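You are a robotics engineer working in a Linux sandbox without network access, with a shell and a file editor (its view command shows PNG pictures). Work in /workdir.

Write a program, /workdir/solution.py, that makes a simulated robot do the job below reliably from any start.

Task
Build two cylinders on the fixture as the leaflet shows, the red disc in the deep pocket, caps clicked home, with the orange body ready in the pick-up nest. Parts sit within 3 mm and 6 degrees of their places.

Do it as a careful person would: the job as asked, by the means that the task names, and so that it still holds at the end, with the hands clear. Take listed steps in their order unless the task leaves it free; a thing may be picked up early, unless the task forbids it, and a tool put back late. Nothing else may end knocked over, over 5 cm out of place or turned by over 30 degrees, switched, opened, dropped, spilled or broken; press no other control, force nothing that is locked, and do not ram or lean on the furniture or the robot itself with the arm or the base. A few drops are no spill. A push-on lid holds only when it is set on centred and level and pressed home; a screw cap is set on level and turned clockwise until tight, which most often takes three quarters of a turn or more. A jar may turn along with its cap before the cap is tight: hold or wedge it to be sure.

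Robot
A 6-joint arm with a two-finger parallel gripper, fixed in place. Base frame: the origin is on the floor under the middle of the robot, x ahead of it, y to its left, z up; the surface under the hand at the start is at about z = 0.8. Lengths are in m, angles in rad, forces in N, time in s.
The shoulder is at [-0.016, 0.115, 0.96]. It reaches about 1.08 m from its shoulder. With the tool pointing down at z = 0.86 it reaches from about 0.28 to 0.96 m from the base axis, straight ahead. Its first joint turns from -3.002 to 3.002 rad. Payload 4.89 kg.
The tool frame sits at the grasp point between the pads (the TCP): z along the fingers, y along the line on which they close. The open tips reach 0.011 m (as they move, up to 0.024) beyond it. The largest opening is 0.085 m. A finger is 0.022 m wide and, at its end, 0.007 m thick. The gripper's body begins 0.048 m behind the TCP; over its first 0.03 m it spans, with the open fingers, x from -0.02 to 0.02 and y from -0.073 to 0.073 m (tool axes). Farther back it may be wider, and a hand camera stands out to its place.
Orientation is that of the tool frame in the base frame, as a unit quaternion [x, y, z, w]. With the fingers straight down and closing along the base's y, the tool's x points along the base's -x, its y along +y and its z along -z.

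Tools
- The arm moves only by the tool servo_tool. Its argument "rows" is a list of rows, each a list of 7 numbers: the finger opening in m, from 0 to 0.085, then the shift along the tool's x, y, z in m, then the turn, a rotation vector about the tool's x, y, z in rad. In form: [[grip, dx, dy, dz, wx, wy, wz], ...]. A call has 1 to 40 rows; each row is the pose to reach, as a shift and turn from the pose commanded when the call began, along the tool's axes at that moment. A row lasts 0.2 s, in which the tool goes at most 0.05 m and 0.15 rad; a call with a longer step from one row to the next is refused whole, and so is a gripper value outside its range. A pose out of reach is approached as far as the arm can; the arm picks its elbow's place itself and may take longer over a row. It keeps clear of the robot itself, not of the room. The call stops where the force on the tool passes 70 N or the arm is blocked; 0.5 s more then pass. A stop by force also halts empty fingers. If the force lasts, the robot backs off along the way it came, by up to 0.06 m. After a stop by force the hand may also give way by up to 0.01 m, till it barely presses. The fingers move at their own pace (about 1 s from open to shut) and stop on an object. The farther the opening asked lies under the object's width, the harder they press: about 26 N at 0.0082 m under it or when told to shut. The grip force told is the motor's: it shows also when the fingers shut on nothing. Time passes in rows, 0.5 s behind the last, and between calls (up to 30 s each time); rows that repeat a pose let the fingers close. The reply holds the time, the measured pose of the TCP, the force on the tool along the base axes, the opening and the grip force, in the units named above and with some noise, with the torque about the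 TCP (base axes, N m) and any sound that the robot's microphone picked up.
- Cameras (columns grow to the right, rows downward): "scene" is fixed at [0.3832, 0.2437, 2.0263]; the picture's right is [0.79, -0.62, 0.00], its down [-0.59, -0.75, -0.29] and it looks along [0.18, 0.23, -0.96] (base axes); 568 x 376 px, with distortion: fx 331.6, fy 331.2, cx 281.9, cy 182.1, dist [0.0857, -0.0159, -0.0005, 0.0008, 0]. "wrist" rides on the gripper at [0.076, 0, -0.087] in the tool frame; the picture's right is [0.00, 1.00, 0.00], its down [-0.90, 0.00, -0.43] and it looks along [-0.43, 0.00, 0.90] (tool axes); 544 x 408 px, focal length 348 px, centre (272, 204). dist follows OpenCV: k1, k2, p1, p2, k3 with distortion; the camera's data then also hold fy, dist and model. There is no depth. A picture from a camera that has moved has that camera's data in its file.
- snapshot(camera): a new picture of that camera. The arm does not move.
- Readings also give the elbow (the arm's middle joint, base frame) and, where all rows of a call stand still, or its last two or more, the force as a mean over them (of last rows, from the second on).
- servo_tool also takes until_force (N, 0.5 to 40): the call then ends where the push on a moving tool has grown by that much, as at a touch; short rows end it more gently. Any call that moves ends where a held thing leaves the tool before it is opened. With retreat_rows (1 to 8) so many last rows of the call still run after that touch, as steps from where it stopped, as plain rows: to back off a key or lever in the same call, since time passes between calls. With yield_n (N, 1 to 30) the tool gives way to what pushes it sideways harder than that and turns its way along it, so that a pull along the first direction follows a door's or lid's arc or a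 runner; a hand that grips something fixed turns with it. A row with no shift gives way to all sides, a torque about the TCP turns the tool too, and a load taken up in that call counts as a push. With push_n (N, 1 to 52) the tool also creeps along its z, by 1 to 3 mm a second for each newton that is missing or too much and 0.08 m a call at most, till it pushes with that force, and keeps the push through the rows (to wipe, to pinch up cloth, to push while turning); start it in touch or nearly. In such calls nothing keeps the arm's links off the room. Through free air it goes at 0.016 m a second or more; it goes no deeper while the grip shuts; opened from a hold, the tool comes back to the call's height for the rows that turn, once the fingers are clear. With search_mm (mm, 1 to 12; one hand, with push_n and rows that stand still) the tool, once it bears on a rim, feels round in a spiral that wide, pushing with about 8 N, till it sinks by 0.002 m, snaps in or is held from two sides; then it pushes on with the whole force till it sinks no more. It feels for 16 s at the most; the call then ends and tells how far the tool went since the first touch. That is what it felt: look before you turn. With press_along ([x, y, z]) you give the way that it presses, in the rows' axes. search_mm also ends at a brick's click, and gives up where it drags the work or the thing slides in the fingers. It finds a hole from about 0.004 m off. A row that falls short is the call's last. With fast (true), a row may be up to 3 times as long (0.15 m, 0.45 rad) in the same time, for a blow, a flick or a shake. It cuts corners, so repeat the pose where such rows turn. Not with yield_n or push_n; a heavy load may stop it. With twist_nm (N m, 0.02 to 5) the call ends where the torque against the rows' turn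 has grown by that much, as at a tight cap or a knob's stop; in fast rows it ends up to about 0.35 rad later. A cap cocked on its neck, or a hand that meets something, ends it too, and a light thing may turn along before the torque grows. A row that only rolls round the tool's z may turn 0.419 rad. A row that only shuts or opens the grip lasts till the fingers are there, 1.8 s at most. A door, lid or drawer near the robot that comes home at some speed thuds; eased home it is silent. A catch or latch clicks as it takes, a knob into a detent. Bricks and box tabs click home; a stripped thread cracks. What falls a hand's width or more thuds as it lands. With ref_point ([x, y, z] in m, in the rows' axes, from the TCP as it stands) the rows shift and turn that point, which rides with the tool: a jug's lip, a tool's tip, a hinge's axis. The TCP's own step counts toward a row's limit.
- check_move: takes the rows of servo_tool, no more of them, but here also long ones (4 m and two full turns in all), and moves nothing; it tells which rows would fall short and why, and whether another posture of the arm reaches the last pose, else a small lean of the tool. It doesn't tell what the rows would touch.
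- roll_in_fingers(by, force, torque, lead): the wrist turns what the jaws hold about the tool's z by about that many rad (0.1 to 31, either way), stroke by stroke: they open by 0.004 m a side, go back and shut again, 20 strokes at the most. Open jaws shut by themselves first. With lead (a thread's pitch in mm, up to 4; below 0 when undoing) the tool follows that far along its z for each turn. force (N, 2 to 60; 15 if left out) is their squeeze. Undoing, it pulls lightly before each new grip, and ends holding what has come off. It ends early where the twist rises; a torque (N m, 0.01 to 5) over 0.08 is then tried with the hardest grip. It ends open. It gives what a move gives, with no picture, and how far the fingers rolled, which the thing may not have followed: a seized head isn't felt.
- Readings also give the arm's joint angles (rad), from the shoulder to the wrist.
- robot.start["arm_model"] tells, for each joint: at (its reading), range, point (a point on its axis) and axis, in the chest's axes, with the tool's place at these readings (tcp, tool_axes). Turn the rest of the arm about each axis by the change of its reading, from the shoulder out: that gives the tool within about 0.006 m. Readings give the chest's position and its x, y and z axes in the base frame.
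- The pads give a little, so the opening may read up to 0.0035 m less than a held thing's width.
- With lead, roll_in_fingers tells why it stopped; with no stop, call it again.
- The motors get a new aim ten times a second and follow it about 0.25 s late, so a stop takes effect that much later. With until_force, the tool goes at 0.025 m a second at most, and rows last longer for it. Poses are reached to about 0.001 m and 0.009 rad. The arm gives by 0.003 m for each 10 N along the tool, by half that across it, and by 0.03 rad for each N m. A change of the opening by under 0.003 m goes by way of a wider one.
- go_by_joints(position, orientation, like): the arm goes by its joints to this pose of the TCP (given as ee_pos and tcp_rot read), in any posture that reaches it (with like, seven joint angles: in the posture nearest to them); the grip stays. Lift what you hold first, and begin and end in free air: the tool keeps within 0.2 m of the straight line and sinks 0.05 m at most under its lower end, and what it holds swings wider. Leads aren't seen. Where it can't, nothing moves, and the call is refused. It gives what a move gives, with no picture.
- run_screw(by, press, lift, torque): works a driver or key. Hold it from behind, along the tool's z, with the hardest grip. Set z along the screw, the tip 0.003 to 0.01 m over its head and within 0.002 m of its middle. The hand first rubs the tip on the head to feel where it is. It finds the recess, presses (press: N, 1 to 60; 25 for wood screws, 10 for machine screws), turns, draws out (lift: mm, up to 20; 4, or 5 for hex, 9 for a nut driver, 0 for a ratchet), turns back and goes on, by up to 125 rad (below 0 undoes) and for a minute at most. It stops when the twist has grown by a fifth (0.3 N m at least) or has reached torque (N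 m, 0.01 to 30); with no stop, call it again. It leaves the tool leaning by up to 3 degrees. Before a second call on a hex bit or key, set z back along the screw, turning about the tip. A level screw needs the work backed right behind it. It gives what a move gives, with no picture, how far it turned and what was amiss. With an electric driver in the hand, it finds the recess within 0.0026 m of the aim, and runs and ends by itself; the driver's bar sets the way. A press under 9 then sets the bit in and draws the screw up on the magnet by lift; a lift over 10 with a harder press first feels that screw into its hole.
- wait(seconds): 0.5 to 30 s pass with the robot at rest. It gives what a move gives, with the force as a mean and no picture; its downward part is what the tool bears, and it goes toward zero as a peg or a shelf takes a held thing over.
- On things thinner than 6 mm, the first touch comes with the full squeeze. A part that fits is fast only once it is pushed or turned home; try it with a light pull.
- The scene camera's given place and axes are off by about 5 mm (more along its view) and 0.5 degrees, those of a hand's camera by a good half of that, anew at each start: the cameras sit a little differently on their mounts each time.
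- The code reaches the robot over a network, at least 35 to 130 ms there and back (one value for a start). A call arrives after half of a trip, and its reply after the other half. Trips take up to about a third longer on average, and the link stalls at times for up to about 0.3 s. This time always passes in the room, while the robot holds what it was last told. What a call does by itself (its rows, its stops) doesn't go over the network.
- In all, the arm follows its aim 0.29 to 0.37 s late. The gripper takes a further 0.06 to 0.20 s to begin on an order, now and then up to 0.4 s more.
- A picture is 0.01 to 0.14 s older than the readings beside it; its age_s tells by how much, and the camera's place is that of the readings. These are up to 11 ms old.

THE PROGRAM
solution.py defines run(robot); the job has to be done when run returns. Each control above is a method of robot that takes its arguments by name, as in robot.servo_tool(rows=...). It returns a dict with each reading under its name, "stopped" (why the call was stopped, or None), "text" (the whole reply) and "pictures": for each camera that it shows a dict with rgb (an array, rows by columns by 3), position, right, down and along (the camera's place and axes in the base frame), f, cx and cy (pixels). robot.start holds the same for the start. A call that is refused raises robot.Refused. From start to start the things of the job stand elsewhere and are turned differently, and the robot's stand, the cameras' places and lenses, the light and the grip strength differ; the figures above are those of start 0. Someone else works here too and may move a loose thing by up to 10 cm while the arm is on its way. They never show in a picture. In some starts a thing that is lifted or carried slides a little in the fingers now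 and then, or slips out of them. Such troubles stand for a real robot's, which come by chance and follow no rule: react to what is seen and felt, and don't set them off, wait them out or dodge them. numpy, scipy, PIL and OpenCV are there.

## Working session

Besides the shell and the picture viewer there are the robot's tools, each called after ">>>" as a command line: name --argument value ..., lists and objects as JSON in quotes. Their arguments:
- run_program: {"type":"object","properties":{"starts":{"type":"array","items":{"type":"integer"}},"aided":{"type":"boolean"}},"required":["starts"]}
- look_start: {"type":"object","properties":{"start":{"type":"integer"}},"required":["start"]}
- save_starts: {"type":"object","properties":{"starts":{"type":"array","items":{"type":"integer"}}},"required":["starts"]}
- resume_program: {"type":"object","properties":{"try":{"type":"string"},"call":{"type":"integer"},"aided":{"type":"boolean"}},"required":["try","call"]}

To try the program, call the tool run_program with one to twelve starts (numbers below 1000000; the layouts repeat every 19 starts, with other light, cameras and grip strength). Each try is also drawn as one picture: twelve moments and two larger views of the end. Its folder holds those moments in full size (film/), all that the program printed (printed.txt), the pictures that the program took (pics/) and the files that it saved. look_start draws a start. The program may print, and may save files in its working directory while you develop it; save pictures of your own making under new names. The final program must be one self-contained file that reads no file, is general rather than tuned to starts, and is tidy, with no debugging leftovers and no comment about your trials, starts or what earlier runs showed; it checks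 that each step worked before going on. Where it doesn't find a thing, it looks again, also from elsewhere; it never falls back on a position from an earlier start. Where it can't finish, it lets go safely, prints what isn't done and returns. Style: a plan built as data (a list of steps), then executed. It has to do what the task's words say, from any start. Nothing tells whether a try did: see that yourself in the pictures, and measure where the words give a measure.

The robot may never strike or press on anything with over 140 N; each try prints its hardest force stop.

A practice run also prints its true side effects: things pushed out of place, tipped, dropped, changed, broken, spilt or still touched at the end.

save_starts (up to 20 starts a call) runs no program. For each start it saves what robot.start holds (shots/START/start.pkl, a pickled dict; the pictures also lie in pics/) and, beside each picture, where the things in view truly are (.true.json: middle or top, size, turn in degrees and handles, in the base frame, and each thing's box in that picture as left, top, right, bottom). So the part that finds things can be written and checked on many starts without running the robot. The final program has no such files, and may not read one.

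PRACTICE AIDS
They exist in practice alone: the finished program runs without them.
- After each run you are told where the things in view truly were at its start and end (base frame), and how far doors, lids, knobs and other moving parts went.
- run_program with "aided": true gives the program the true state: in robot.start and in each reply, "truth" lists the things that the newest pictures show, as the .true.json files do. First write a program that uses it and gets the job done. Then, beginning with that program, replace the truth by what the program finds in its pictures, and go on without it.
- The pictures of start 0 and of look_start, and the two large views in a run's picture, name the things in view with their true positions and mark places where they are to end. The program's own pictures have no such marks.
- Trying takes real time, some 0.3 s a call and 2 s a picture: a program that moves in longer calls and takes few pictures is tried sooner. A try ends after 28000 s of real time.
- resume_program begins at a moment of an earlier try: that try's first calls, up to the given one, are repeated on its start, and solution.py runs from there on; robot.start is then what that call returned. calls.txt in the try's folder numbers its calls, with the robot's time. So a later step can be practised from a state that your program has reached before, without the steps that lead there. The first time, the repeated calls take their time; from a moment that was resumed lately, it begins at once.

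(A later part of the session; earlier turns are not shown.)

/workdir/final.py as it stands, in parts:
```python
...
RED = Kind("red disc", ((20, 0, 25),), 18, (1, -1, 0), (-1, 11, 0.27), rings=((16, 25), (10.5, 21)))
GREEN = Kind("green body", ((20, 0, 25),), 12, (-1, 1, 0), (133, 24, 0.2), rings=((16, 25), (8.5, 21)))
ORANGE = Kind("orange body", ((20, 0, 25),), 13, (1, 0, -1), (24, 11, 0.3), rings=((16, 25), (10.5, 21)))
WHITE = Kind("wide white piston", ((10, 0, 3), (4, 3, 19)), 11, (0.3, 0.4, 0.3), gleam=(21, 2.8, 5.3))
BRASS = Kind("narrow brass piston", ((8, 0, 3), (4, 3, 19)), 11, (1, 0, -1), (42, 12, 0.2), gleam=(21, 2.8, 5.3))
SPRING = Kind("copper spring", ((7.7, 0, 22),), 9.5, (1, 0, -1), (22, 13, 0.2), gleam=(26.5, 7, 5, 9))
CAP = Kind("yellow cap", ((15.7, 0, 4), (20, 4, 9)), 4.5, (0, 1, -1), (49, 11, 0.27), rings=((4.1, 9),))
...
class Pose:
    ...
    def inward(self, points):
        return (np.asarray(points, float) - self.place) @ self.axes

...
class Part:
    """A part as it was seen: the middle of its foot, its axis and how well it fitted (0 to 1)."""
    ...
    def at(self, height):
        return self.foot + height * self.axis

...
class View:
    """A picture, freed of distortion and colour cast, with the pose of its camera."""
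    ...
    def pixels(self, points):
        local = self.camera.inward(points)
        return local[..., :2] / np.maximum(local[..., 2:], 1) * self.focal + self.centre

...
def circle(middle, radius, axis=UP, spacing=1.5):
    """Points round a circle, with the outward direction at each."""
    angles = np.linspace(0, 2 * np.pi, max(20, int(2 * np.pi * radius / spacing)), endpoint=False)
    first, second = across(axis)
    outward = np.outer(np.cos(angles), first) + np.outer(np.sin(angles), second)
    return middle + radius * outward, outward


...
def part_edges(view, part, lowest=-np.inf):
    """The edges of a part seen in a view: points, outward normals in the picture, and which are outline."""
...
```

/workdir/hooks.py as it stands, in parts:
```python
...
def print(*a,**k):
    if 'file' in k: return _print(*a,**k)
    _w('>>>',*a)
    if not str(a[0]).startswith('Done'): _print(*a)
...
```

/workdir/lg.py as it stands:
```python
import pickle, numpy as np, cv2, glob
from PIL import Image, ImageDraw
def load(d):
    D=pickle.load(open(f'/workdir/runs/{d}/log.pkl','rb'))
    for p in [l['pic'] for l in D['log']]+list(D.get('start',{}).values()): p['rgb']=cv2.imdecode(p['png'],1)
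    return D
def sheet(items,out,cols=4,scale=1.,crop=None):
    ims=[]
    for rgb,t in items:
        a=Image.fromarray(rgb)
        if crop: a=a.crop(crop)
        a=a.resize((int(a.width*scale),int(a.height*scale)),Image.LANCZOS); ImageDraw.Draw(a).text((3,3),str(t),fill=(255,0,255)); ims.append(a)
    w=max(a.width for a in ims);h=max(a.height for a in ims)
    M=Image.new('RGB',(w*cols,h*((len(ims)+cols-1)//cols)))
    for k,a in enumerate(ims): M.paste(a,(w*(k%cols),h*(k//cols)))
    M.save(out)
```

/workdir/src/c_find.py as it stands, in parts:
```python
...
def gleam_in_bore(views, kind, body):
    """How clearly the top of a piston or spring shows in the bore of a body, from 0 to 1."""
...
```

>>> run_program --starts '[0,5,14]' --aided true

```text
start 0: the program ran to its end; ended at 842 s after 454 calls; force stops 0; side effects: none; picture: runs/013_start0/film.png
truly, at the start (base frame, m): red disc part middle [0.718, 0.428, 0.839], turned -45.0 degrees; wide white piston middle [0.563, 0.327, 0.816], turned 26.0 degrees; copper spring middle [0.517, 0.359, 0.813], turned -45.0 degrees; green practice body middle [0.476, 0.4, 0.819], turned -45.0 degrees; narrow brass piston middle [0.685, 0.209, 0.816], turned -121.0 degrees; orange practice body middle [0.76, 0.115, 0.819], turned -45.0 degrees; yellow practice cap middle [0.593, 0.282, 0.811], turned -45.0 degrees; yellow practice cap middle [0.643, 0.233, 0.811], turned -45.0 degrees; upper coils middle [0.517, 0.359, 0.821], slid to 0.0 (shut 0.0, open 0.008); practice parts rail middle [0.618, 0.257, 0.803], turned -45.0 degrees; spare end cap middle [0.303, 0.638, 0.807], turned -45.0 degrees; upper coils middle [0.344, 0.663, 0.817], slid to 0.0 (shut 0.0, open 0.008);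 coil spring middle [0.344, 0.663, 0.809], turned 121.0 degrees
truly, at the end (base frame, m): red disc part middle [0.685, 0.463, 0.826], turned -53.0 degrees; green practice body middle [0.719, 0.429, 0.839], turned -31.0 degrees; orange practice body middle [0.608, 0.562, 0.842], turned -45.0 degrees; yellow practice cap middle [0.685, 0.463, 0.84], turned -45.0 degrees; yellow practice cap middle [0.719, 0.429, 0.853], turned 0.0 degrees; practice parts rail middle [0.618, 0.257, 0.803], turned -45.0 degrees; upper coils middle [0.853, 0.307, 0.929], slid to 0.0 (shut 0.0, open 0.008); coil spring middle [0.853, 0.307, 0.921], turned -45.0 degrees; spring feeder slide middle [0.845, 0.315, 0.826], slid to 0.0 (shut 0.0, open 0.066); end cap middle [1.007, 0.407, 0.936], turned -45.0 degrees
truly, parts that move: upper coils slides from 0 (shut) to 8 (open) mm: 0 at the start, 0 to 2.4 on the way, 0 at the end; spring feeder slide slides from 0 (shut) to 66 (open) mm: 0 at the start, 0 to 0 on the way, 0 at the end; clamp knob turns from 0 (shut) to 180 (open) degrees: 0 at the start, 0 to 0 on the way, 0 at the end; slotted stop bar slides from 0 (shut) to 40 (open) mm: 0 at the start, 0 to 0 on the way, 0 at the end; cap pusher slides from 0 (shut) to 83 (open) mm: 0 at the start, 0 to 0 on the way, 0 at the end; height probe slides from 0 (shut) to 64 (open) mm: 0 at the start, 0 to 0 on the way, 0 at the end
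The red disc has slid in the fingers.
The red disc has fallen over and is stood up again.
Trouble: the narrow brass piston wasn't found.
Trouble: the copper spring is no longer under the hand.
The copper spring isn't where it was.
The job is done.

start 5: the program ran to its end; ended at 712 s after 396 calls; force stops 0; side effects: none; picture: runs/013_start5/film.png
truly, at the start (base frame, m): red disc part middle [0.824, 0.464, 0.839], turned -45.0 degrees; wide white piston middle [0.658, 0.359, 0.816], turned -45.0 degrees; green practice body middle [0.582, 0.435, 0.819], turned -45.0 degrees; narrow brass piston middle [0.79, 0.227, 0.816], turned -45.0 degrees; copper spring middle [0.803, 0.191, 0.813], turned 35.0 degrees; orange practice body middle [0.866, 0.151, 0.819], turned -45.0 degrees; yellow practice cap middle [0.699, 0.317, 0.811], turned -45.0 degrees; yellow practice cap middle [0.749, 0.268, 0.811], turned -45.0 degrees; upper coils middle [0.803, 0.191, 0.821], slid to 0.0 (shut 0.0, open 0.008); practice parts rail middle [0.724, 0.293, 0.803], turned -45.0 degrees
truly, at the end (base frame, m): red disc part middle [0.791, 0.497, 0.826], turned -36.0 degrees; green practice body middle [0.824, 0.465, 0.839], turned -30.0 degrees; orange practice body middle [0.715, 0.598, 0.842], turned -45.0 degrees; yellow practice cap middle [0.791, 0.497, 0.84], turned -44.0 degrees; yellow practice cap middle [0.824, 0.465, 0.853], turned 0.0 degrees; practice parts rail middle [0.724, 0.293, 0.803], turned -45.0 degrees; upper coils middle [0.959, 0.342, 0.929], slid to 0.0 (shut 0.0, open 0.008); spring feeder slide middle [0.951, 0.35, 0.826], slid to 0.0 (shut 0.0, open 0.066); end cap middle [1.113, 0.443, 0.936], turned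 -45.0 degrees; end cap middle [1.113, 0.443, 0.927], turned -45.0 degrees; end cap middle [1.113, 0.443, 0.918], turned -45.0 degrees
truly, parts that move: upper coils slides from 0 (shut) to 8 (open) mm: 0 at the start, 0 to 2.6 on the way, 0 at the end; spring feeder slide slides from 0 (shut) to 66 (open) mm: 0 at the start, 0 to 0 on the way, 0 at the end; clamp knob turns from 0 (shut) to 180 (open) degrees: 0 at the start, 0 to 0 on the way, 0 at the end; cap pusher slides from 0 (shut) to 83 (open) mm: 0 at the start, 0 to 0 on the way, 0 at the end; height probe slides from 0 (shut) to 64 (open) mm: 0 at the start, 0 to 0 on the way, 0 at the end; slotted stop bar slides from 0 (shut) to 40 (open) mm: 0 at the start, 0 to 0 on the way, 0 at the end
The red disc has slid in the fingers.
The red disc has fallen over and is stood up again.
The yellow cap has slid in the fingers.
The job is done.

start 14: the program ran to its end; ended at 974 s after 560 calls; force stops 0; side effects: none; picture: runs/013_start14/film.png
truly, at the start (base frame, m): red disc part middle [0.718, 0.428, 0.839], turned -45.0 degrees; wide white piston middle [0.552, 0.323, 0.816], turned -45.0 degrees; green practice body middle [0.476, 0.4, 0.819], turned -45.0 degrees; narrow brass piston middle [0.694, 0.188, 0.816], turned 179.0 degrees; copper spring middle [0.719, 0.157, 0.813], turned -45.0 degrees; orange practice body middle [0.76, 0.116, 0.819], turned -45.0 degrees; yellow practice cap middle [0.593, 0.282, 0.811], turned -45.0 degrees; yellow practice cap middle [0.637, 0.24, 0.811], turned -70.0 degrees
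truly, at the end (base frame, m): red disc part middle [0.684, 0.462, 0.826], turned -47.0 degrees; green practice body middle [0.718, 0.428, 0.839], turned -30.0 degrees; orange practice body middle [0.608, 0.562, 0.842], turned -46.0 degrees; yellow practice cap middle [0.684, 0.462, 0.84], turned -45.0 degrees; yellow practice cap middle [0.718, 0.428, 0.853], turned -101.0 degrees; practice parts rail middle [0.618, 0.258, 0.803], turned -45.0 degrees; upper coils middle [0.853, 0.307, 0.929], slid to 0.0 (shut 0.0, open 0.008); spring feeder slide middle [0.844, 0.315, 0.826], slid to 0.0 (shut 0.0, open 0.066); end cap middle [1.007, 0.408, 0.936], turned -45.0 degrees
truly, parts that move: upper coils slides from 0 (shut) to 8 (open) mm: 0 at the start, 0 to 2.6 on the way, 0 at the end; spring feeder slide slides from 0 (shut) to 66 (open) mm: 0 at the start, 0 to 0 on the way, 0 at the end; clamp knob turns from 0 (shut) to 180 (open) degrees: 0 at the start, 0 to 0 on the way, 0 at the end; height probe slides from 0 (shut) to 64 (open) mm: 0 at the start, 0 to 0 on the way, 0 at the end; slotted stop bar slides from 0 (shut) to 40 (open) mm: 0 at the start, 0 to 0 on the way, 0 at the end
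The red disc has slid in the fingers.
The red disc has fallen over and is stood up again.
The yellow cap has slid in the fingers.
The yellow cap has slid in the fingers.
The yellow cap has slid in the fingers.
Trouble: the yellow cap doesn't go in.
The orange body has slid in the fingers.
The job is done.
```

```bash
cd /workdir; ls -la runs/013_start0; sed -n 1,175p runs/013_start0/trace.txt | grep -v "look_from\|take_survey" | cut -c1-190
```

```text
total 16328
drwxr-xr-x  4 agent agent     4096 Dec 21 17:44 .
drwxr-xr-x 21 agent agent     4096 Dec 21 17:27 ..
-rw-r--r--  1 agent agent     9964 Jan  1  1970 calls.txt
drwxr-xr-x  2 agent agent     4096 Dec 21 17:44 film
-rw-r--r--  1 agent agent  1571860 Jan  1  1970 film.png
-rw-r--r--  1 agent agent 14994010 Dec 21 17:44 log.pkl
drwxr-xr-x  2 agent agent    12288 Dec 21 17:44 pics
-rw-r--r--  1 agent agent      248 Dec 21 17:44 printed.txt
-rw-r--r--  1 agent agent    64715 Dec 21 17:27 solution.py
-rw-r--r--  1 agent agent    43438 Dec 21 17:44 trace.txt
1 look prepare/find_station/first_sight [404.1 388.6 358. ]
1     match_station -> <pose [619. 249. 800.] -45.46> 
3     match_station -> <pose [623.5 255.4 800. ] -44.87> 
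39     calibrate -> [[ 3.9 -3.   4.2 -0.   0.   0. ] [<red di [-55.38, 189.37, 26.96] ax  fit 0.00> <yellow [-40.61, -2.35, 6.7] ax  fit 0.00> <green  [-206.73, -2.02, 6.86] ax  fit 0.00> <y
39     fit_outline -> [[-4.7 -2.  -0.2] 0.79] 
39     fit_outline -> [[-4.9 -2.  -0.2] 0.80] 
43     refine <red di [-50.4, 191.3, 27.3] ax  fit 0.94>
43     locate -> <red di [-50.4, 191.3, 27.0] ax  fit 0.94> 
43     plan_grasp -> <grasp [-50.4 191.3  67.5] [0. 0.] op 52 w 40 sure True cost -1.8> 
44 pick/travel/go t 75.3 [-50.5 191.   80.8] [-0.1 -0.1]  F [ 0.1  0.1 -0.1] w 52.5  
45 look _run_code/pick/confirm [-50.5 191.   80.8] | red disc [-50.  190.9  39.1] t0
46 pick/lower/shift t 77.6 [-50.3 191.   67.4] [-0.1 -0.1]  F [-0.3 -0.2 -0.1] w 52.5  
47 _run_code/pick/grip t 79.5 [-50.3 191.   67.6] [-0.1 -0.1]  F [ 0.2 -0.   0.2] w 40.0  
48 look _run_module_as_main/_run_code/sight_held [-50.3 191.   67.6] | red disc [-50.  190.9  39.1] t0 inhand [-0.3 -0.  28.5]
48     sight_held -> <red di [2.25, -0.0, 38.43] ax [-0.04, 0.0, -1.0] fit 2.51> 
49 bring/carry/shift t 81.2 [-50.3 191.   79.6] [-0.1 -0.1] foot [-50.4 190.9  39. ] F [-0.2 -0.2 -0.1] w 40.0  
50 bring/carry/go t 83.2 [-97.5 191.5  79.7] [-0.1 -0.1] foot [-97.6 191.4  39.1] F [-0.3  0.5  0. ] w 40.0  
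51 look seat/bring/sight_held [-97.5 191.5  79.7] | red disc [-97.4 191.7  52.1] t0 inhand [-0.1  0.3 27.6]
51     sight_held -> <red di [-1.06, -0.0, 41.94] ax [0.01, 0.0, -1.0] fit 3.30> 
51 >>> The red disc has slid in the fingers.
52 seat/bring/go t 84.9 [-98.6 191.2  84.4] [-0.1  3. ] foot [-97.8 191.3  40.2] F [-0.2 -0.   0. ] w 40.0  
53 enter/lower/shift t 87.2 [-98.9 191.1  76.3] [-0.1  3. ] foot [-98.  191.2  32.1] F [-0.1 -0.  -0.2] w 40.0  
54 enter/settle/shift t 88.5 [-99.1 192.2  76.3] [-0.1  3. ] foot [-98.3 192.3  32.1] F [-0.1  0.1 -0.5] w 40.0  
55 enter/settle/shift t 89.8 [-99.1 192.2  76.3] [-0.1  3. ] foot [-98.3 192.3  32.1] F [ 0.   0.1 -0.5] w 40.0  
56 enter/settle/shift t 91.1 [-99.1 192.2  76.3] [-0.1  3. ] foot [-98.3 192.3  32.1] F [ 0.1 -0.1 -0.4] w 40.0  
57 enter/settle/shift t 92.5 [-98.9 191.1  77. ] [-0.1  3. ] foot [-98.  191.2  32.8] F [ 0.1 -0.1 -0.3] w 40.0  
58 enter/settle/shift t 93.8 [-98.9 191.1  77. ] [-0.1  3. ] foot [-98.  191.2  32.8] F [ 0.1 -0.2 -0.3] w 40.0  
59 enter/settle/shift t 95.1 [-99.2 192.2  76.1] [-0.1  3. ] foot [-98.4 192.3  31.9] F [ 0.1 -0.1 -0.1] w 40.0  
60 enter/lower/shift t 98.1 [-98.3 192.2  68.3] [-0.1  2.9] foot [-97.4 192.4  24.1] F [ 0.4 -0.7 -0.2] w 40.0 stopped in row 12: the force o 
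61 seat/lower/shift t 99.6 [-98.5 192.2  68.5] [-0.1  2.9] foot [-97.6 192.3  24.3] F [ 1.3 -0.7  0.4] w 40.0 stopped in row 4: the force on 
62 let_go/release/grip t 101.3 [-99.5 192.   68.5] [-0.1  2.9]  F [ 0.2 -0.1  0.1] w 47.5  
67     refine <red di [-94.2, 193.2, 17.0] ax  fit 0.57>
67     is_done -> False 
81     likely_places -> [[-95.6 194.3  36. ] [-43.6 202.3   4. ] [-123.6  238.3    4. ]] 
87     likely_places -> [[-95.6 192.3  34. ]] 
87     fit_any_pose -> <red di [-102.55, 190.97, 24.95] ax [0.53, 0.1, 0.84] fit 0.98> 
87     examine -> <red di [-102.55, 190.97, 24.95] ax [0.53, 0.1, 0.84] fit 0.98> (2s)
87     locate -> <red di [-102.55, 190.97, 24.95] ax [0.53, 0.1, 0.84] fit 0.98> (2s)
87     plan_grasp -> <grasp [-96.  192.3  53.7] [0. 0.] op 54 w 40 sure True cost -3.0> 
88 pick/travel/go t 147.7 [-96.7 193.2 125.1] [27.5  0.1]  F [-1.  -0.3 -1.1] w 54.7  
89 pick/travel/go t 150.2 [-96.6 192.1  84.9] [-0.2  0.1]  F [ 0.1 -0.1 -0.2] w 54.7  
90 look _run_code/pick/confirm [-96.6 192.1  84.9] | red disc [-95.2 192.4  35.1] t31
91 pick/lower/shift t 153.6 [-96.6 192.5  53.1] [-0.2  0.1]  F [ 0.1 -0.1 -0. ] w 54.7  
92 _run_code/pick/grip t 155.5 [-96.5 192.3  53.3] [-0.2  0.1]  F [-0.2 -0.2  0.2] w 40.0  
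92 >>> The red disc has fallen over and is stood up again.
93 lay_down/carry/shift t 157.2 [-96.5 192.3  82.6] [-0.2  0.1] foot [-102.6  192.2   54.2] F [-0.2 -0.  -0.4] w 40.0  
94 lay_down/carry/go t 161.8 [ -61.3 -114.2   82.7] [-0.2  0.1] foot [ -67.4 -114.2   54.3] F [-0.2 -0.3 -0.3] w 40.0  
95 _run_code/lay_down/go t 164.1 [ -70.1 -115.1   47. ] [ -0.2 -32. ] foot [ -60.1 -115.1   19.7] F [0.1 0.  0.3] w 40.0  
96 lay_down/lower/shift t 166.0 [ -70.2 -114.9   35.1] [ -0.2 -32. ] foot [ -60.3 -115.     7.8] F [ 0.1  0.2 -0.1] w 40.0  
97 lay_down/lower/shift t 168.6 [ -70.1 -114.6   28.3] [ -0.2 -32. ] foot [ -60.1 -114.7    1. ] F [ 0.5 -0.4  0.5] w 40.0 stopped in row 10: the force o 
98 _run_code/lay_down/shift t 169.9 [ -70.1 -114.6   29.4] [ -0.2 -32. ] foot [ -60.1 -114.7    2.1] F [-0.   0.1 -0.3] w 40.0  
99 lay_down/release/grip t 171.8 [ -70.  -114.7   29.4] [ -0.2 -32. ]  F [-0.   0.1  0.1] w 55.8  
100 _run_code/lay_down/shift t 173.9 [ -69.9 -114.9   70.1] [ -0.2 -32. ]  F [ 0.4 -0.1  0.1] w 55.8  
107     likely_places -> [[ -60.2 -114.7   15.5]] 
107     fit_any_pose -> <red di [-59.59, -114.1, 0.01] ax [-0.0, -0.02, 1.0] fit 1.00> 
107     refine <red di [-59.49, -114.42, 0.01] ax  fit 1.00>
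107     examine -> <red di [-59.49, -114.42, 0.01] ax  fit 1.00> 
107     locate -> <red di [-59.49, -114.42, 0.01] ax  fit 1.00> 
107     plan_grasp -> <grasp [ -59.5 -114.4   40.5] [0. 0.] op 52 w 40 sure True cost -1.8> 
108 pick/travel/go t 193.3 [ -60.  -114.5  125.2] [27.7  0.1]  F [ 0.2 -0.4  0.1] w 51.9  
109 pick/travel/go t 196.0 [ -59.1 -114.    53.9] [0.2 0.1]  F [ 0.1  0.3 -0.3] w 51.9  
110 look _run_code/pick/confirm [ -59.1 -114.    53.9] | red disc [ -59.2 -114.5   12.1] t0
111 pick/lower/shift t 198.2 [ -59.3 -114.5   41.3] [0.2 0.1]  F [0.1 0.3 0.1] w 51.9  
112 _run_code/pick/grip t 200.1 [ -59.3 -114.5   41.4] [0.2 0.1]  F [-0.  -0.1  0.3] w 39.7  
113 look _run_module_as_main/_run_code/sight_held [ -59.3 -114.5   41.4] | red disc [ -59.2 -114.5   13.1] t0 inhand [-0.2  0.  28.3]
113     sight_held -> <red di [-1.89, -0.0, 43.03] ax [0.02, 0.0, -1.0] fit 3.04> 
114 bring/carry/shift t 202.3 [ -59.5 -114.2   85.5] [0.2 0.1] foot [ -59.7 -114.2   44.1] F [-0.1 -0.1  0. ] w 39.7  
115 bring/carry/go t 206.8 [-98.5 191.   85.4] [0.2 0.1] foot [-98.7 191.   44. ] F [0.1 0.2 0.1] w 39.7  
116 look seat/bring/sight_held [-98.5 191.   85.4] | red disc [-98.1 191.   57.1] t0 inhand [-0.5  0.  28.3]
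116     sight_held -> <red di [-1.44, -0.0, 42.48] ax [0.02, 0.0, -1.0] fit 3.29> 
117 seat/bring/go t 208.5 [-98.5 190.9  81.3] [0.2 0.1] foot [-98.7 190.9  39.9] F [-0.3 -0.  -0.3] w 39.7  
118 enter/lower/shift t 210.6 [-98.4 191.8  74.4] [0.2 0.1] foot [-98.6 191.8  33. ] F [ 0.1  0.3 -0.4] w 39.7  
119 enter/lower/shift t 215.5 [-98.2 191.9  55.7] [0.2 0.1] foot [-98.4 191.9  14.3] F [0.2 0.1 0.1] w 39.7 stopped in row 22: the force o 
120 let_go/release/grip t 217.2 [-98.2 191.9  55.8] [0.2 0.1]  F [0.  0.  0.1] w 47.8  
125     refine <red di [-98.0, 192.4, 13.5] ax  fit 0.92>
125     is_done -> True 
125 >>> Done: red disc to the deep pocket.
129     refine <wide w [-89.1, 9.6, 8.2] ax  fit 0.81>
129     locate -> <wide w [-89.1, 9.6, 7.0] ax  fit 0.81> 
129     plan_grasp -> <grasp [-89.1   9.6  42. ] [0. 0.] op 24 w 8 sure True cost -2.1> 
130 pick/travel/go t 234.4 [-88.2   9.   57.8] [0.3 0.1]  F [ 0.2  0.4 -0.4] w 23.6  
131 pick/settle/shift t 235.7 [-88.1   9.1  57.8] [0.3 0.1]  F [ 0.2  0.1 -0.2] w 23.6  
132 pick/settle/shift t 237.0 [-89.3  10.   58. ] [0.3 0.1]  F [ 0.2 -0.2 -0. ] w 23.6  
133 look _run_code/pick/confirm [-89.3  10.   58. ] | wide whi [-88.6  10.   16.1] t0
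134 pick/lower/shift t 239.4 [-89.9  10.1  42.1] [0.3 0.1]  F [ 0.   0.1 -0.1] w 23.6  
135 pick/settle/shift t 240.7 [-89.3  10.3  41.8] [0.3 0.1]  F [ 0.   0.3 -0. ] w 23.6  
136 _run_code/pick/grip t 242.7 [-89.3  10.3  41.8] [0.3 0.1]  F [-0.  -0.1  0.1] w 8.2  
136     sight_held -> <wide w [-0.27, -0.0, 34.84] ax [0.0, -0.0, -1.0] fit 0.81> 
137 bring/carry/shift t 244.6 [-89.2  10.   82.7] [0.3 0.1] foot [-89.   10.   47.9] F [-0.4 -0.2 -0.2] w 8.2  
138 bring/carry/go t 248.1 [-98.1 192.1  81.8] [0.3 0.1] foot [-97.9 192.1  47. ] F [-0.1  0.1 -0.1] w 8.2  
138     sight_held -> <wide w [-0.27, -0.0, 34.84] ax [0.0, -0.0, -1.0] fit 0.81> 
139 insert/bring/go t 249.6 [-99.2 192.9  82.9] [0.3 0.1] foot [-99.  192.9  48.1] F [-0.  -0.1  0.1] w 8.2  
140 enter/settle/shift t 250.9 [-98.2 192.2  80.8] [0.3 0.1] foot [-98.  192.1  46. ] F [ 0.1  0.1 -0.2] w 8.2  
141 enter/lower/shift t 253.3 [-97.3 192.1  73. ] [0.3 0.1] foot [-97.1 192.1  38.2] F [ 0.  -0.2  0.3] w 8.2  
142 enter/settle/shift t 254.7 [-98.4 191.9  71.7] [0.3 0.1] foot [-98.2 191.9  36.9] F [0.  0.  0.1] w 8.2  
143 enter/settle/shift t 256.0 [-97.5 192.7  72.7] [0.3 0.1] foot [-97.3 192.7  37.9] F [ 0.1  0.  -0.4] w 8.2  
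144 enter/settle/shift t 257.3 [-98.3 192.8  72.9] [0.3 0.1] foot [-98.1 192.8  38.1] F [-0.3 -0.4 -0.1] w 8.2  
145 enter/lower/shift t 260.0 [-98.2 193.   64.5] [0.3 0.1] foot [-98.  193.   29.7] F [-0.3 -0.1 -0.2] w 8.2  
146 let_go/release/grip t 262.1 [-98.2 193.   64.5] [0.3 0.1]  F [-0.1 -0.   0. ] w 16.7  
151     gleam_in_bore -> 0.73 
151     is_done -> True 
151 >>> Done: wide white piston to the deep pocket.
155     refine <copper [-144.0, -0.1, 7.0] ax  fit 0.99>
155     locate -> <copper [-144.0, -0.1, 7.0] ax  fit 0.99> 
155     plan_grasp -> <grasp [-144.    -0.1   40.6] [0. 0.] op 27 w 15 sure True cost -3.0> 
156 pick/travel/go t 279.4 [-143.1   -0.8   60.5] [0.2 0. ]  F [ 0.1 -0.1 -0.3] w 27.8  
157 pick/settle/shift t 280.7 [-144.3    0.4   60.6] [0.2 0. ]  F [-0.2  0.  -0.1] w 27.8  
158 look _run_code/pick/confirm [-144.3    0.4   60.6] | copper s [-143.8    0.2   13.1] t0
159 pick/lower/shift t 283.3 [-144.1    0.4   40.3] [0.2 0. ]  F [ 0.2 -0.2  0.1] w 27.8  
160 _run_code/pick/grip t 285.2 [-144.1    0.3   40.3] [0.2 0. ]  F [ 0. -0. -0.] w 16.0  
160     sight_held -> <copper [-0.13, -0.0, 33.34] ax [0.0, 0.0, -1.0] fit 0.99> 
161 bring/carry/shift t 287.1 [-143.9    0.2   81. ] [0.2 0. ] foot [-143.8    0.2   47.7] F [-0.1  0.3  0.1] w 16.0  
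162 bring/carry/go t 291.2 [-97.8 192.2  81.2] [0.3 0. ] foot [-97.7 192.2  47.9] F [0.1 0.4 0.2] w 16.0  
162     sight_held -> <copper [-0.13, -0.0, 33.34] ax [0.0, 0.0, -1.0] fit 0.99> 
163 insert/bring/go t 292.8 [-97.6 192.   82. ] [0.3 0. ] foot [-97.5 192.   48.7] F [-0.3  0.   0. ] w 16.0  
164 enter/settle/shift t 294.1 [-99.  192.9  79.3] [0.3 0. ] foot [-98.9 192.9  46. ] F [-0.1 -0.   0.2] w 16.0  
165 enter/lower/shift t 296.4 [-98.8 192.9  70.5] [0.3 0. ] foot [-98.7 192.9  37.2] F [-0.1 -0.1 -0.1] w 16.0  
166 enter/settle/shift t 297.7 [-97.9 192.9  70.4] [0.3 0. ] foot [-97.7 192.9  37.1] F [0.  0.  0.2] w 16.0  
167 enter/settle/shift t 299.0 [-97.9 191.9  71.4] [0.3 0. ] foot [-97.8 191.9  38.1] F [0.2 0.3 0.1] w 16.0  
168 enter/settle/shift t 300.3 [-99.  191.8  70.2] [0.3 0. ] foot [-98.9 191.8  36.9] F [-0.4  0.1 -0.2] w 16.0  
169 enter/settle/shift t 301.6 [-98.1 192.8  71.1] [0.3 0. ] foot [-98.  192.8  37.8] F [-0.1 -0.2 -0.2] w 16.0  
170 enter/lower/shift t 304.1 [-98.1 193.   65.2] [0.3 0. ] foot [-97.9 193.   31.9] F [-0.1 -0.   0. ] w 16.0  
171 let_go/release/grip t 306.0 [-98.1 193.   65.2] [0.3 0. ]  F [ 0.1 -0.1 -0.1] w 24.1  
176     gleam_in_bore -> 0.51 
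176     is_done -> True 
176 >>> Done: copper spring to the deep pocket.
180     refine <yellow [-35.7, -0.3, 7.0] ax  fit 0.97>
```

```bash
cd /workdir; cat > tr.sh <<'E'
#!/bin/bash
# tr.sh run from to [pattern to drop]
awk -v a=$2 -v b=$3 '$1>=a && $1<=b' runs/$1/trace.txt | grep -v "look_from\|take_survey\|${4:-settle}" | sed 's/_run_code\///; s/_run_module_as_main\///; s/  */ /g; s/stopped in row/STOP/' | cut -c1-170
E
chmod +x tr.sh; grep -n ">>>" runs/013_start0/trace.txt | cut -d: -f2 | tail -14; ./tr.sh 013_start0 180 350 "settle\|pick/\|carry\|confirm\|grip\|plan_gr"
```

```text
92 >>> The red disc has fallen over and is stood up again.
125 >>> Done
151 >>> Done
176 >>> Done
203 >>> Done
225 >>> Done
330 >>> Trouble
335 >>> Done
343 >>> Trouble
348 >>> The copper spring isn't where it was.
388 >>> Done
422 >>> Done
453 >>> Done
454 >>> The job is done.
180 refine <yellow [-35.7, -0.3, 7.0] ax fit 0.97>
180 locate -> <yellow [-35.7, -0.3, 7.0] ax fit 0.97> 
185 look sight_held [-35.5 -0.1 33.9] | yellow p [-35.6 -0.7 12.1] t1 inhand [ 0.2 -0.6 21.8]
185 sight_held -> <yellow [-0.98, 0.0, 28.29] ax [0.01, 0.0, -1.0] fit 3.30> 
188 look close/bring/sight_held [-98.8 192.5 74.9] | red disc [-98.1 192.4 26.1] t0 inhand [-0.5 0. 48.8] | yellow p [-98.1 192.4 53.1] t1 inhand [-0.6 0. 21.8] | wide wh
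188 sight_held -> <yellow [-1.08, 0.0, 28.84] ax [0.01, 0.0, -1.0] fit 3.86> 
189 close/bring/go t 335.0 [-97.6 192.3 75.9] [ 0.2 -0.3] foot [-97.8 192.3 49. ] F [-0. -0.1 0.1] w 39.9 
190 enter/lower/shift t 337.1 [-97.9 192.6 68.7] [ 0.2 -0.3] foot [-98.1 192.6 41.8] F [-0.2 0.2 -0.2] w 39.9 
191 enter/lower/shift t 339.8 [-97.7 192.8 63.4] [ 0.2 -0.3] foot [-97.9 192.8 36.5] F [-0.8 -0.1 5.1] w 39.9 
192 close/lower/shift t 342.1 [-97.6 192.6 61.8] [ 0.2 -0.1] foot [-97.9 192.6 34.9] F [-3.1 -1.5 12.6] w 39.9 ['heard: snap']
198 refine <yellow [-98.0, 192.9, 35.1] ax fit 0.92>
199 press_home/travel/go t 356.2 [-98.1 192.4 81.2] [ 0.5 -0. ] F [ 0. -0.1 -0.3] w 0.0 
202 press_home/lower/shift t 363.8 [-97.9 193.2 68.2] [ 0.5 -0. ] F [ 0. -0.5 2.9] w 0.0 STOP 21: the force o 
203 is_done/press_home/shift t 365.1 [-98.1 192.4 74. ] [ 0.5 -0. ] F [-0.2 0.2 0.3] w 0.0 
203 press_home -> True 
203 is_done -> True 
203 >>> Done: yellow cap to the deep pocket.
208 refine <green [-201.8, 0.2, 7.6] ax fit 0.98>
208 locate -> <green [-201.8, 0.2, 7.0] ax fit 0.98> 
213 look sight_held [-201.3 0.6 40.8] | green pr [-201.8 0.4 20.1] t0 inhand [ 0.4 -0.3 20.7]
213 sight_held -> <green [-1.09, 0.0, 34.99] ax [0.02, -0.0, -1.0] fit 1.83> 
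216 look seat/bring/sight_held [-50.7 191.9 77.5] | green pr [-50.7 191.6 56.1] t0 inhand [ 0.1 -0.2 21.4]
216 sight_held -> <green [-1.04, -0.0, 34.79] ax [0.02, 0.0, -1.0] fit 2.61> 
217 seat/bring/go t 391.9 [-50.6 192.2 73.3] [ 0.3 -0.2] foot [-50.9 192.1 39.5] F [-0.1 0.1 -0.1] w 40.2 
218 enter/lower/shift t 394.0 [-49.9 192.1 66.1] [ 0.3 -0.2] foot [-50.2 192. 32.3] F [-0.1 0.1 -0.3] w 40.2 
219 enter/lower/shift t 396.4 [-49.8 192.1 61. ] [ 0.3 -0.2] foot [-50.1 192. 27.2] F [0.7 0.2 0. ] w 40.2 STOP 9: the force on 
225 refine <green [-50.3, 192.3, 26.7] ax fit 0.89>
225 is_done -> True 
225 >>> Done: green body to the shallow pocket.
229 refine <narrow [81.1, 12.5, 8.5] ax fit 0.66>
229 locate -> <narrow [81.1, 12.5, 7.0] ax fit 0.66> 
234 sight_held -> <narrow [0.72, 0.0, 35.34] ax [0.0, 0.0, -1.0] fit 0.66> 
236 sight_held -> <narrow [0.72, 0.0, 35.34] ax [0.0, 0.0, -1.0] fit 0.66> 
237 insert/bring/go t 430.1 [-49.1 192.9 97. ] [0.3 0.1] foot [-50. 192.9 61.7] F [ 0.2 0.1 -0.1] w 8.2 
239 enter/lower/shift t 433.8 [-49.7 192.1 86.3] [0.3 0.1] foot [-50.5 192.1 51. ] F [-0.2 0.3 -0.2] w 8.2 
240 enter/lower/shift t 436.7 [-49.9 191.8 77.6] [0.3 0.1] foot [-50.7 191.9 42.3] F [-0.1 -0.2 -0.5] w 8.2 
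246 gleam_in_bore -> 0.24 
246 is_done -> False 
260 likely_places -> [[-108.7 201.9 28. ] [-92.7 181.9 56. ] [-96.7 217.9 4. ] [-48.7 189.9 52. ]] 
266 likely_places -> [[-98.7 181.9 42. ] [-94.7 191.9 14. ] [-98.7 211.9 36. ] [-116.7 211.9 8. ]] 
266 fit_any_pose -> <narrow [-98.28, 179.56, 38.37] ax [-0.1, 0.03, 0.99] fit 0.25> (3s)
266 refine <narrow [-98.97, 179.7, 38.71] ax fit 0.24>
266 examine -> <narrow [-98.97, 179.7, 38.71] ax fit 0.24> (3s)
272 likely_places -> [[-98.7 181.9 44. ] [-96.7 187.9 74. ] [-76.7 201.9 36. ]] 
272 fit_any_pose -> <narrow [-98.59, 180.42, 40.37] ax [0.03, -0.1, 0.99] fit 0.28> (2s)
272 refine <narrow [-95.43, 179.93, 38.01] ax fit 0.23>
272 examine -> <narrow [-95.43, 179.93, 38.01] ax fit 0.23> (2s)
278 likely_places -> [[-104.7 197.9 24. ] [-98.7 197.9 -6. ] [-76.7 201.9 14. ] [-76.7 215.9 -16. ]] 
278 fit_any_pose -> <narrow [-98.37, 204.81, 44.73] ax [0.16, 0.24, -0.96] fit 0.25> (3s)
278 examine -> <narrow [-98.37, 204.81, 44.73] ax [0.16, 0.24, -0.96] fit 0.25> (3s)
284 likely_places -> [[-50.7 191.9 50. ] [-68.7 181.9 72. ]] 
284 fit_any_pose -> <narrow [-50.53, 192.54, 45.78] ax [0.02, -0.21, 0.98] fit 0.35> (3s)
284 examine -> <narrow [-50.53, 192.54, 45.78] ax [0.02, -0.21, 0.98] fit 0.35> (3s)
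290 likely_places -> [] 
290 fit_any_pose -> <narrow [88.23, -4.56, -6.17] ax [-0.31, 0.1, 0.95] fit 0.00> (2s)
290 examine -> <narrow [88.23, -4.56, -6.17] ax [-0.31, 0.1, 0.95] fit 0.00> (2s)
312 likely_places -> [[-104.7 193.9 40. ] [-88.7 209.9 20. ] [-100.7 173.9 64. ] [-48.7 193.9 48. ]] 
318 likely_places -> [[-108.7 189.9 40. ] [-100.7 189.9 10. ] [-80.7 199.9 36. ] [-78.7 207.9 0. ]] 
318 fit_any_pose -> <narrow [-109.99, 189.35, 46.74] ax [-0.18, 0.33, -0.93] fit 0.19> (3s)
318 examine -> <narrow [-109.99, 189.35, 46.74] ax [-0.18, 0.33, -0.93] fit 0.19> (3s)
324 likely_places -> [[-98.7 181.9 44. ] [-98.7 187.9 74. ] [-102.7 159.9 84. ]] 
324 fit_any_pose -> <narrow [-104.36, 181.91, 46.29] ax [-0.47, 0.29, -0.83] fit 0.25> 
324 examine -> <narrow [-104.36, 181.91, 46.29] ax [-0.47, 0.29, -0.83] fit 0.25> 
330 likely_places -> [] 
330 fit_any_pose -> <narrow [80.83, -4.42, -0.93] ax [0.16, -0.21, 0.97] fit 0.00> 
330 examine -> <narrow [80.83, -4.42, -0.93] ax [0.16, -0.21, 0.97] fit 0.00> 
330 >>> Trouble: the narrow brass piston wasn't found.
335 gleam_in_bore -> 0.60 
335 is_done -> True 
335 >>> Done: narrow brass piston to the shallow pocket.
339 refine <copper [142.1, -0.8, 6.8] ax fit 0.99>
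339 locate -> <copper [142.1, -0.8, 7.0] ax fit 0.99> 
343 >>> Trouble: the copper spring is no longer under the hand.
348 refine <copper [136.1, -11.0, 4.6] ax fit 0.00>
348 >>> The copper spring isn't where it was.
```

```bash
cd /workdir; for s in 5 14; do grep "inhand\|sight_held ->\|slid" runs/013_start$s/trace.txt | grep -v "wide w\|<copper\|<narrow" | sed 's/look.*| /look /; s/  */ /g' | cut -c1-110; done
```

```text
49 look red disc [-50.5 191.1 39.4] t0 inhand [-0.6 -0.1 28.4]
49 sight_held -> <red di [2.98, 0.0, 37.63] ax [-0.05, 0.0, -1.0] fit 2.65> 
52 look red disc [-97.9 192. 52.4] t0 inhand [-0.4 -0.1 27.3]
52 sight_held -> <red di [-1.02, 0.0, 41.85] ax [-0.0, 0.0, -1.0] fit 3.48> 
52 >>> The red disc has slid in the fingers.
110 look red disc [ -59.7 -115.7 12.4] t0 inhand [ 0.8 -0. 28. ]
110 sight_held -> <red di [-0.48, -0.0, 42.03] ax [-0.0, 0.0, -1.0] fit 3.28> 
113 look red disc [-99.3 192. 55.4] t0 inhand [ 0.6 0.2 28.1]
113 sight_held -> <red di [-0.38, 0.0, 41.23] ax [-0.0, 0.0, -1.0] fit 3.63> 
181 look yellow p [-36.1 -0.5 13.4] t2 inhand [ 0.5 -0.2 20.5]
181 sight_held -> <yellow [0.64, 0.0, 25.95] ax [-0.0, -0.0, -1.0] fit 3.93> 
184 sight_held -> <yellow [-1.92, 0.0, 28.64] ax [0.03, 0.0, -1.0] fit 3.89> 
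184 >>> The yellow cap has slid in the fingers.
227 sight_held -> <yellow [-1.27, 0.0, 29.82] ax [0.0, -0.0, -1.0] fit 4.16> 
230 sight_held -> <yellow [-1.17, -0.0, 29.87] ax [0.0, 0.0, -1.0] fit 4.42> 
263 look green pr [-202.2 0.6 19.4] t0 inhand [ 0.9 0.3 21.5]
263 sight_held -> <green [0.47, -0.0, 34.2] ax [-0.0, 0.0, -1.0] fit 1.78> 
266 look green pr [-49.8 191.8 56.4] t0 inhand [ 1. 0.5 21.3]
266 sight_held -> <green [-0.15, -0.0, 34.89] ax [0.01, 0.0, -1.0] fit 2.53> 
344 look yellow p [33.2 -0.7 12.4] t1 inhand [ 0.5 -0.1 21.8]
344 sight_held -> <yellow [-1.45, -0.0, 29.65] ax [0.03, 0.0, -1.0] fit 3.91> 
347 look narrow b [-51.9 192.6 38.4] t0 inhand [ 1.4 1. 51.2]
347 sight_held -> <yellow [-2.0, -0.0, 30.05] ax [0.03, 0.0, -1.0] fit 4.03> 
375 look orange p [199.4 -0.4 19.4] t0 inhand [ 0.5 -0.5 23. ]
375 sight_held -> <orange [-1.78, 0.0, 36.79] ax [0.02, 0.0, -1.0] fit 3.15> 
379 look orange p [-219.4 207.8 91.4] t0 inhand [ 0.1 -0.3 22.3]
379 sight_held -> <orange [-1.63, -0.0, 37.49] ax [0.02, -0.0, -1.0] fit 3.53> 
51 look red disc [-50.1 191.5 40.5] t0 inhand [-0.2 0.1 27.1]
51 sight_held -> <red di [6.16, -0.0, 35.12] ax [-0.1, 0.0, -0.99] fit 1.77> 
54 look red disc [-97.4 192.2 51.5] t0 inhand [ 0.3 0.3 27.8]
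54 sight_held -> <red di [-0.49, 0.0, 41.34] ax [0.0, -0.0, -1.0] fit 2.91> 
54 >>> The red disc has slid in the fingers.
115 look red disc [ -59.3 -116.1 12.5] t0 inhand [-0.3 -0.3 28.5]
115 sight_held -> <red di [-1.07, 0.0, 42.22] ax [0.0, 0.0, -1.0] fit 2.66> 
118 look red disc [-96.7 192.9 56.5] t0 inhand [-0.8 0.3 27.7]
118 sight_held -> <red di [-1.64, -0.0, 42.32] ax [0.02, -0.0, -1.0] fit 3.11> 
182 look yellow p [-35.2 -0.1 12.5] t2 inhand [-0.1 -0. 21.4]
182 sight_held -> <yellow [-0.94, -0.0, 27.88] ax [0.02, 0.0, -1.0] fit 3.11> 
185 sight_held -> <yellow [-1.52, -0.0, 29.23] ax [0.03, 0.0, -1.0] fit 3.24> 
185 >>> The yellow cap has slid in the fingers.
219 look green pr [-202.1 -0.1 20.5] t0 inhand [ 0.4 -0.1 20.9]
219 sight_held -> <green [-1.49, 0.0, 35.48] ax [0.02, -0.0, -1.0] fit 1.34> 
222 look green pr [-48.6 191.5 56.5] t0 inhand [-0.8 0.3 21.8]
222 sight_held -> <green [-1.59, 0.0, 35.43] ax [0.02, 0.0, -1.0] fit 2.05> 
315 look yellow p [25.6 1.3 12.5] t1 inhand [-0.3 0.3 22.3]
315 sight_held -> <yellow [2.56, 0.0, 24.77] ax [-0.07, 0.0, -1.0] fit 2.79> 
318 look copper s [-50.1 191.5 38.5] t0 inhand [ 0.3 1.1 50.2]
318 sight_held -> <yellow [-2.54, 0.0, 30.88] ax [0.05, 0.0, -1.0] fit 3.38> 
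318 >>> The yellow cap has slid in the fingers.
366 look copper s [-50.1 191.5 38.5] t0 inhand [-2.9 0.1 40. ]
366 sight_held -> <yellow [-2.86, 0.0, 31.57] ax [0.03, 0.0, -1.0] fit 3.12> 
369 look copper s [-50.1 191.5 38.5] t0 inhand [ 1.3 0.4 50.3]
369 sight_held -> <yellow [-1.48, 0.0, 30.12] ax [0.02, 0.0, -1.0] fit 3.46> 
369 >>> The yellow cap has slid in the fingers.
495 look yellow p [ -57.1 -111.1 4.5] t1 inhand [-1.1 0. 21.9]
495 sight_held -> <yellow [-2.5, 0.0, 29.48] ax [0.03, -0.0, -1.0] fit 3.27> 
498 look copper s [-51.5 191.5 38.5] t0 inhand [ 2.8 -4.1 50.6]
498 sight_held -> <yellow [-2.53, -0.0, 29.43] ax [0.05, -0.0, -1.0] fit 3.51> 
532 look orange p [200.3 0.6 20.5] t0 inhand [ 0.4 -0.2 21.7]
532 sight_held -> <orange [-1.35, 0.0, 36.23] ax [0.0, -0.0, -1.0] fit 2.67> 
536 look orange p [-219.8 214.1 90.5] t3 inhand [ 0.5 0.2 25.5]
536 sight_held -> <orange [-0.46, -0.0, 39.48] ax [-0.03, -0.0, -1.0] fit 2.84> 
536 >>> The orange body has slid in the fingers.
```

```bash
cd /workdir; cat > dv.py <<'E'
import glob,pickle,time,sys
exec(''.join(open(f).read() for f in sorted(glob.glob('/workdir/src/*.py'))))
from lg import sheet
np.set_printoptions(suppress=True,precision=2,linewidth=200)
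KN={'red disc part':RED,'green practice body':GREEN,'orange practice body':ORANGE,'wide white piston':WHITE,'narrow brass piston':BRASS,'copper spring':SPRING,'yellow practice cap':CAP}
class Log:
    def __init__(s,d):
        s.L=pickle.load(open(f'/workdir/runs/{d}/log.pkl','rb')); s.by={l['n']:l for l in s.L}; s.frame=Pose(*s.L[-1]['frame']); s.mount=s.L[-1]['mount']; s.c={}
    def __getitem__(s,n):
        if n not in s.c:
            l=s.by[n]; p=dict(l['pic']); p['rgb']=cv2.imdecode(p['png'],1)
            v=View(p,s.frame,s.mount,Pose(*l['tool']),l['width']) if l['cam']=='wrist' else View(p,s.frame); v.raw=p['rgb']; v.n=n; v.tag=l['tag']
            v.truth=[(KN[t['name']],s.frame.inward(np.array(t['centre'])*1000),t) for t in l['truth'] if t['name'] in KN]; s.c[n]=v
        return s.c[n]
    def between(s,a,b): return [s[n] for n in s.by if a<=n<=b]
    def before(s,n,k): return [s[m] for m in s.by if m<=n][-k:] if False else [s[m] for m in [m for m in s.by if m<=n][-k:]]
def draw(v,parts,k=2,crop=None):
    im=cv2.resize(v.raw,None,fx=k,fy=k,interpolation=cv2.INTER_CUBIC)
    for p in parts:
        P,N,o=part_edges(v,p)
        for q,oo in zip(v.pixels(P),o): cv2.circle(im,tuple(((q+.5)*k*16-8).astype(int)),12,(0,255,255) if oo else (255,0,255),-1,cv2.LINE_AA,4)
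    if crop is not None:
        c=(v.pixels(np.array(crop[0],float))*k).astype(int); h=crop[1]*k
        im=cv2.copyMakeBorder(im,h,h,h,h,cv2.BORDER_CONSTANT)[max(c[1],0):c[1]+2*h,max(c[0],0):c[0]+2*h]
    return im
E
cat > t12.py <<'E'
from dv import *
L=Log('013_start0'); b=Part(GREEN,np.array([-50.3,192.3,27])); it=[]
for n in (246,335):
    for v in L.before(n,2): it.append((draw(v,[],4,(b.at(25),36)),f'{v.n} {gleam_in_bore([v],BRASS,b):.2f}'))
for v in L.before(229,2): it.append((draw(v,[Part(BRASS,np.array([81.1,12.5,7]))],4,((81,12,14),36)),v.n)); print([c for k,c,t in v.truth if k is BRASS])
for v in L.before(339,2)+L.before(343,1)+L.before(348,1): it.append((cv2.resize(v.raw,(288,216),interpolation=cv2.INTER_AREA),v.n))
sheet(it,'tmp/a.png',5)
E
python t12.py; ./tr.sh 013_start0 340 372 "settle\|carry\|grip"; grep -h "gleam" runs/013_*/trace.txt | awk '{printf "%s ",$4}'
```

```text
[array([81.11, 12.42, 16.14])]
[array([81.11, 12.42, 16.14])]
340 pick/travel/go t 630.2 [143.4 0.6 61. ] [ 0.2 -0. ] F [ 0.1 0.2 -0.1] w 27.6 
343 look pick/confirm [142.5 -0.5 60.1] | copper s [95.9 -5.3 13.1] t0
343 >>> Trouble: the copper spring is no longer under the hand.
348 refine <copper [136.1, -11.0, 4.6] ax fit 0.00>
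348 >>> The copper spring isn't where it was.
363 likely_places -> [[92.1 -2.8 12. ] [92.1 -6.8 44. ] [68.1 -6.8 64. ]] 
369 likely_places -> [[96.1 -4.8 2. ] [96.1 -4.8 32. ]] 
369 fit_any_pose -> <copper [95.54, -4.99, 6.56] ax fit 0.97> 
369 refine <copper [95.44, -4.99, 6.66] ax fit 0.98>
369 examine -> <copper [95.44, -4.99, 6.66] ax fit 0.98> 
369 locate -> <copper [95.44, -4.99, 6.66] ax fit 0.98> 
369 plan_grasp -> <grasp [95.4 -5. 40.3] [0. 0.] op 27 w 15 sure True cost -3.0> 
370 pick/travel/go t 685.3 [ 96.1 -3.4 125.4] [27.7 0. ] F [ 0.5 0. -0.6] w 27.8 
371 pick/travel/go t 687.8 [96.6 -4.5 60.5] [0.5 0. ] F [ 0.5 0.3 -0.3] w 27.8 
0.73 0.51 0.24 0.60 0.50 0.67 0.50 0.69 0.54 0.71 0.54 0.77 0.57 
```

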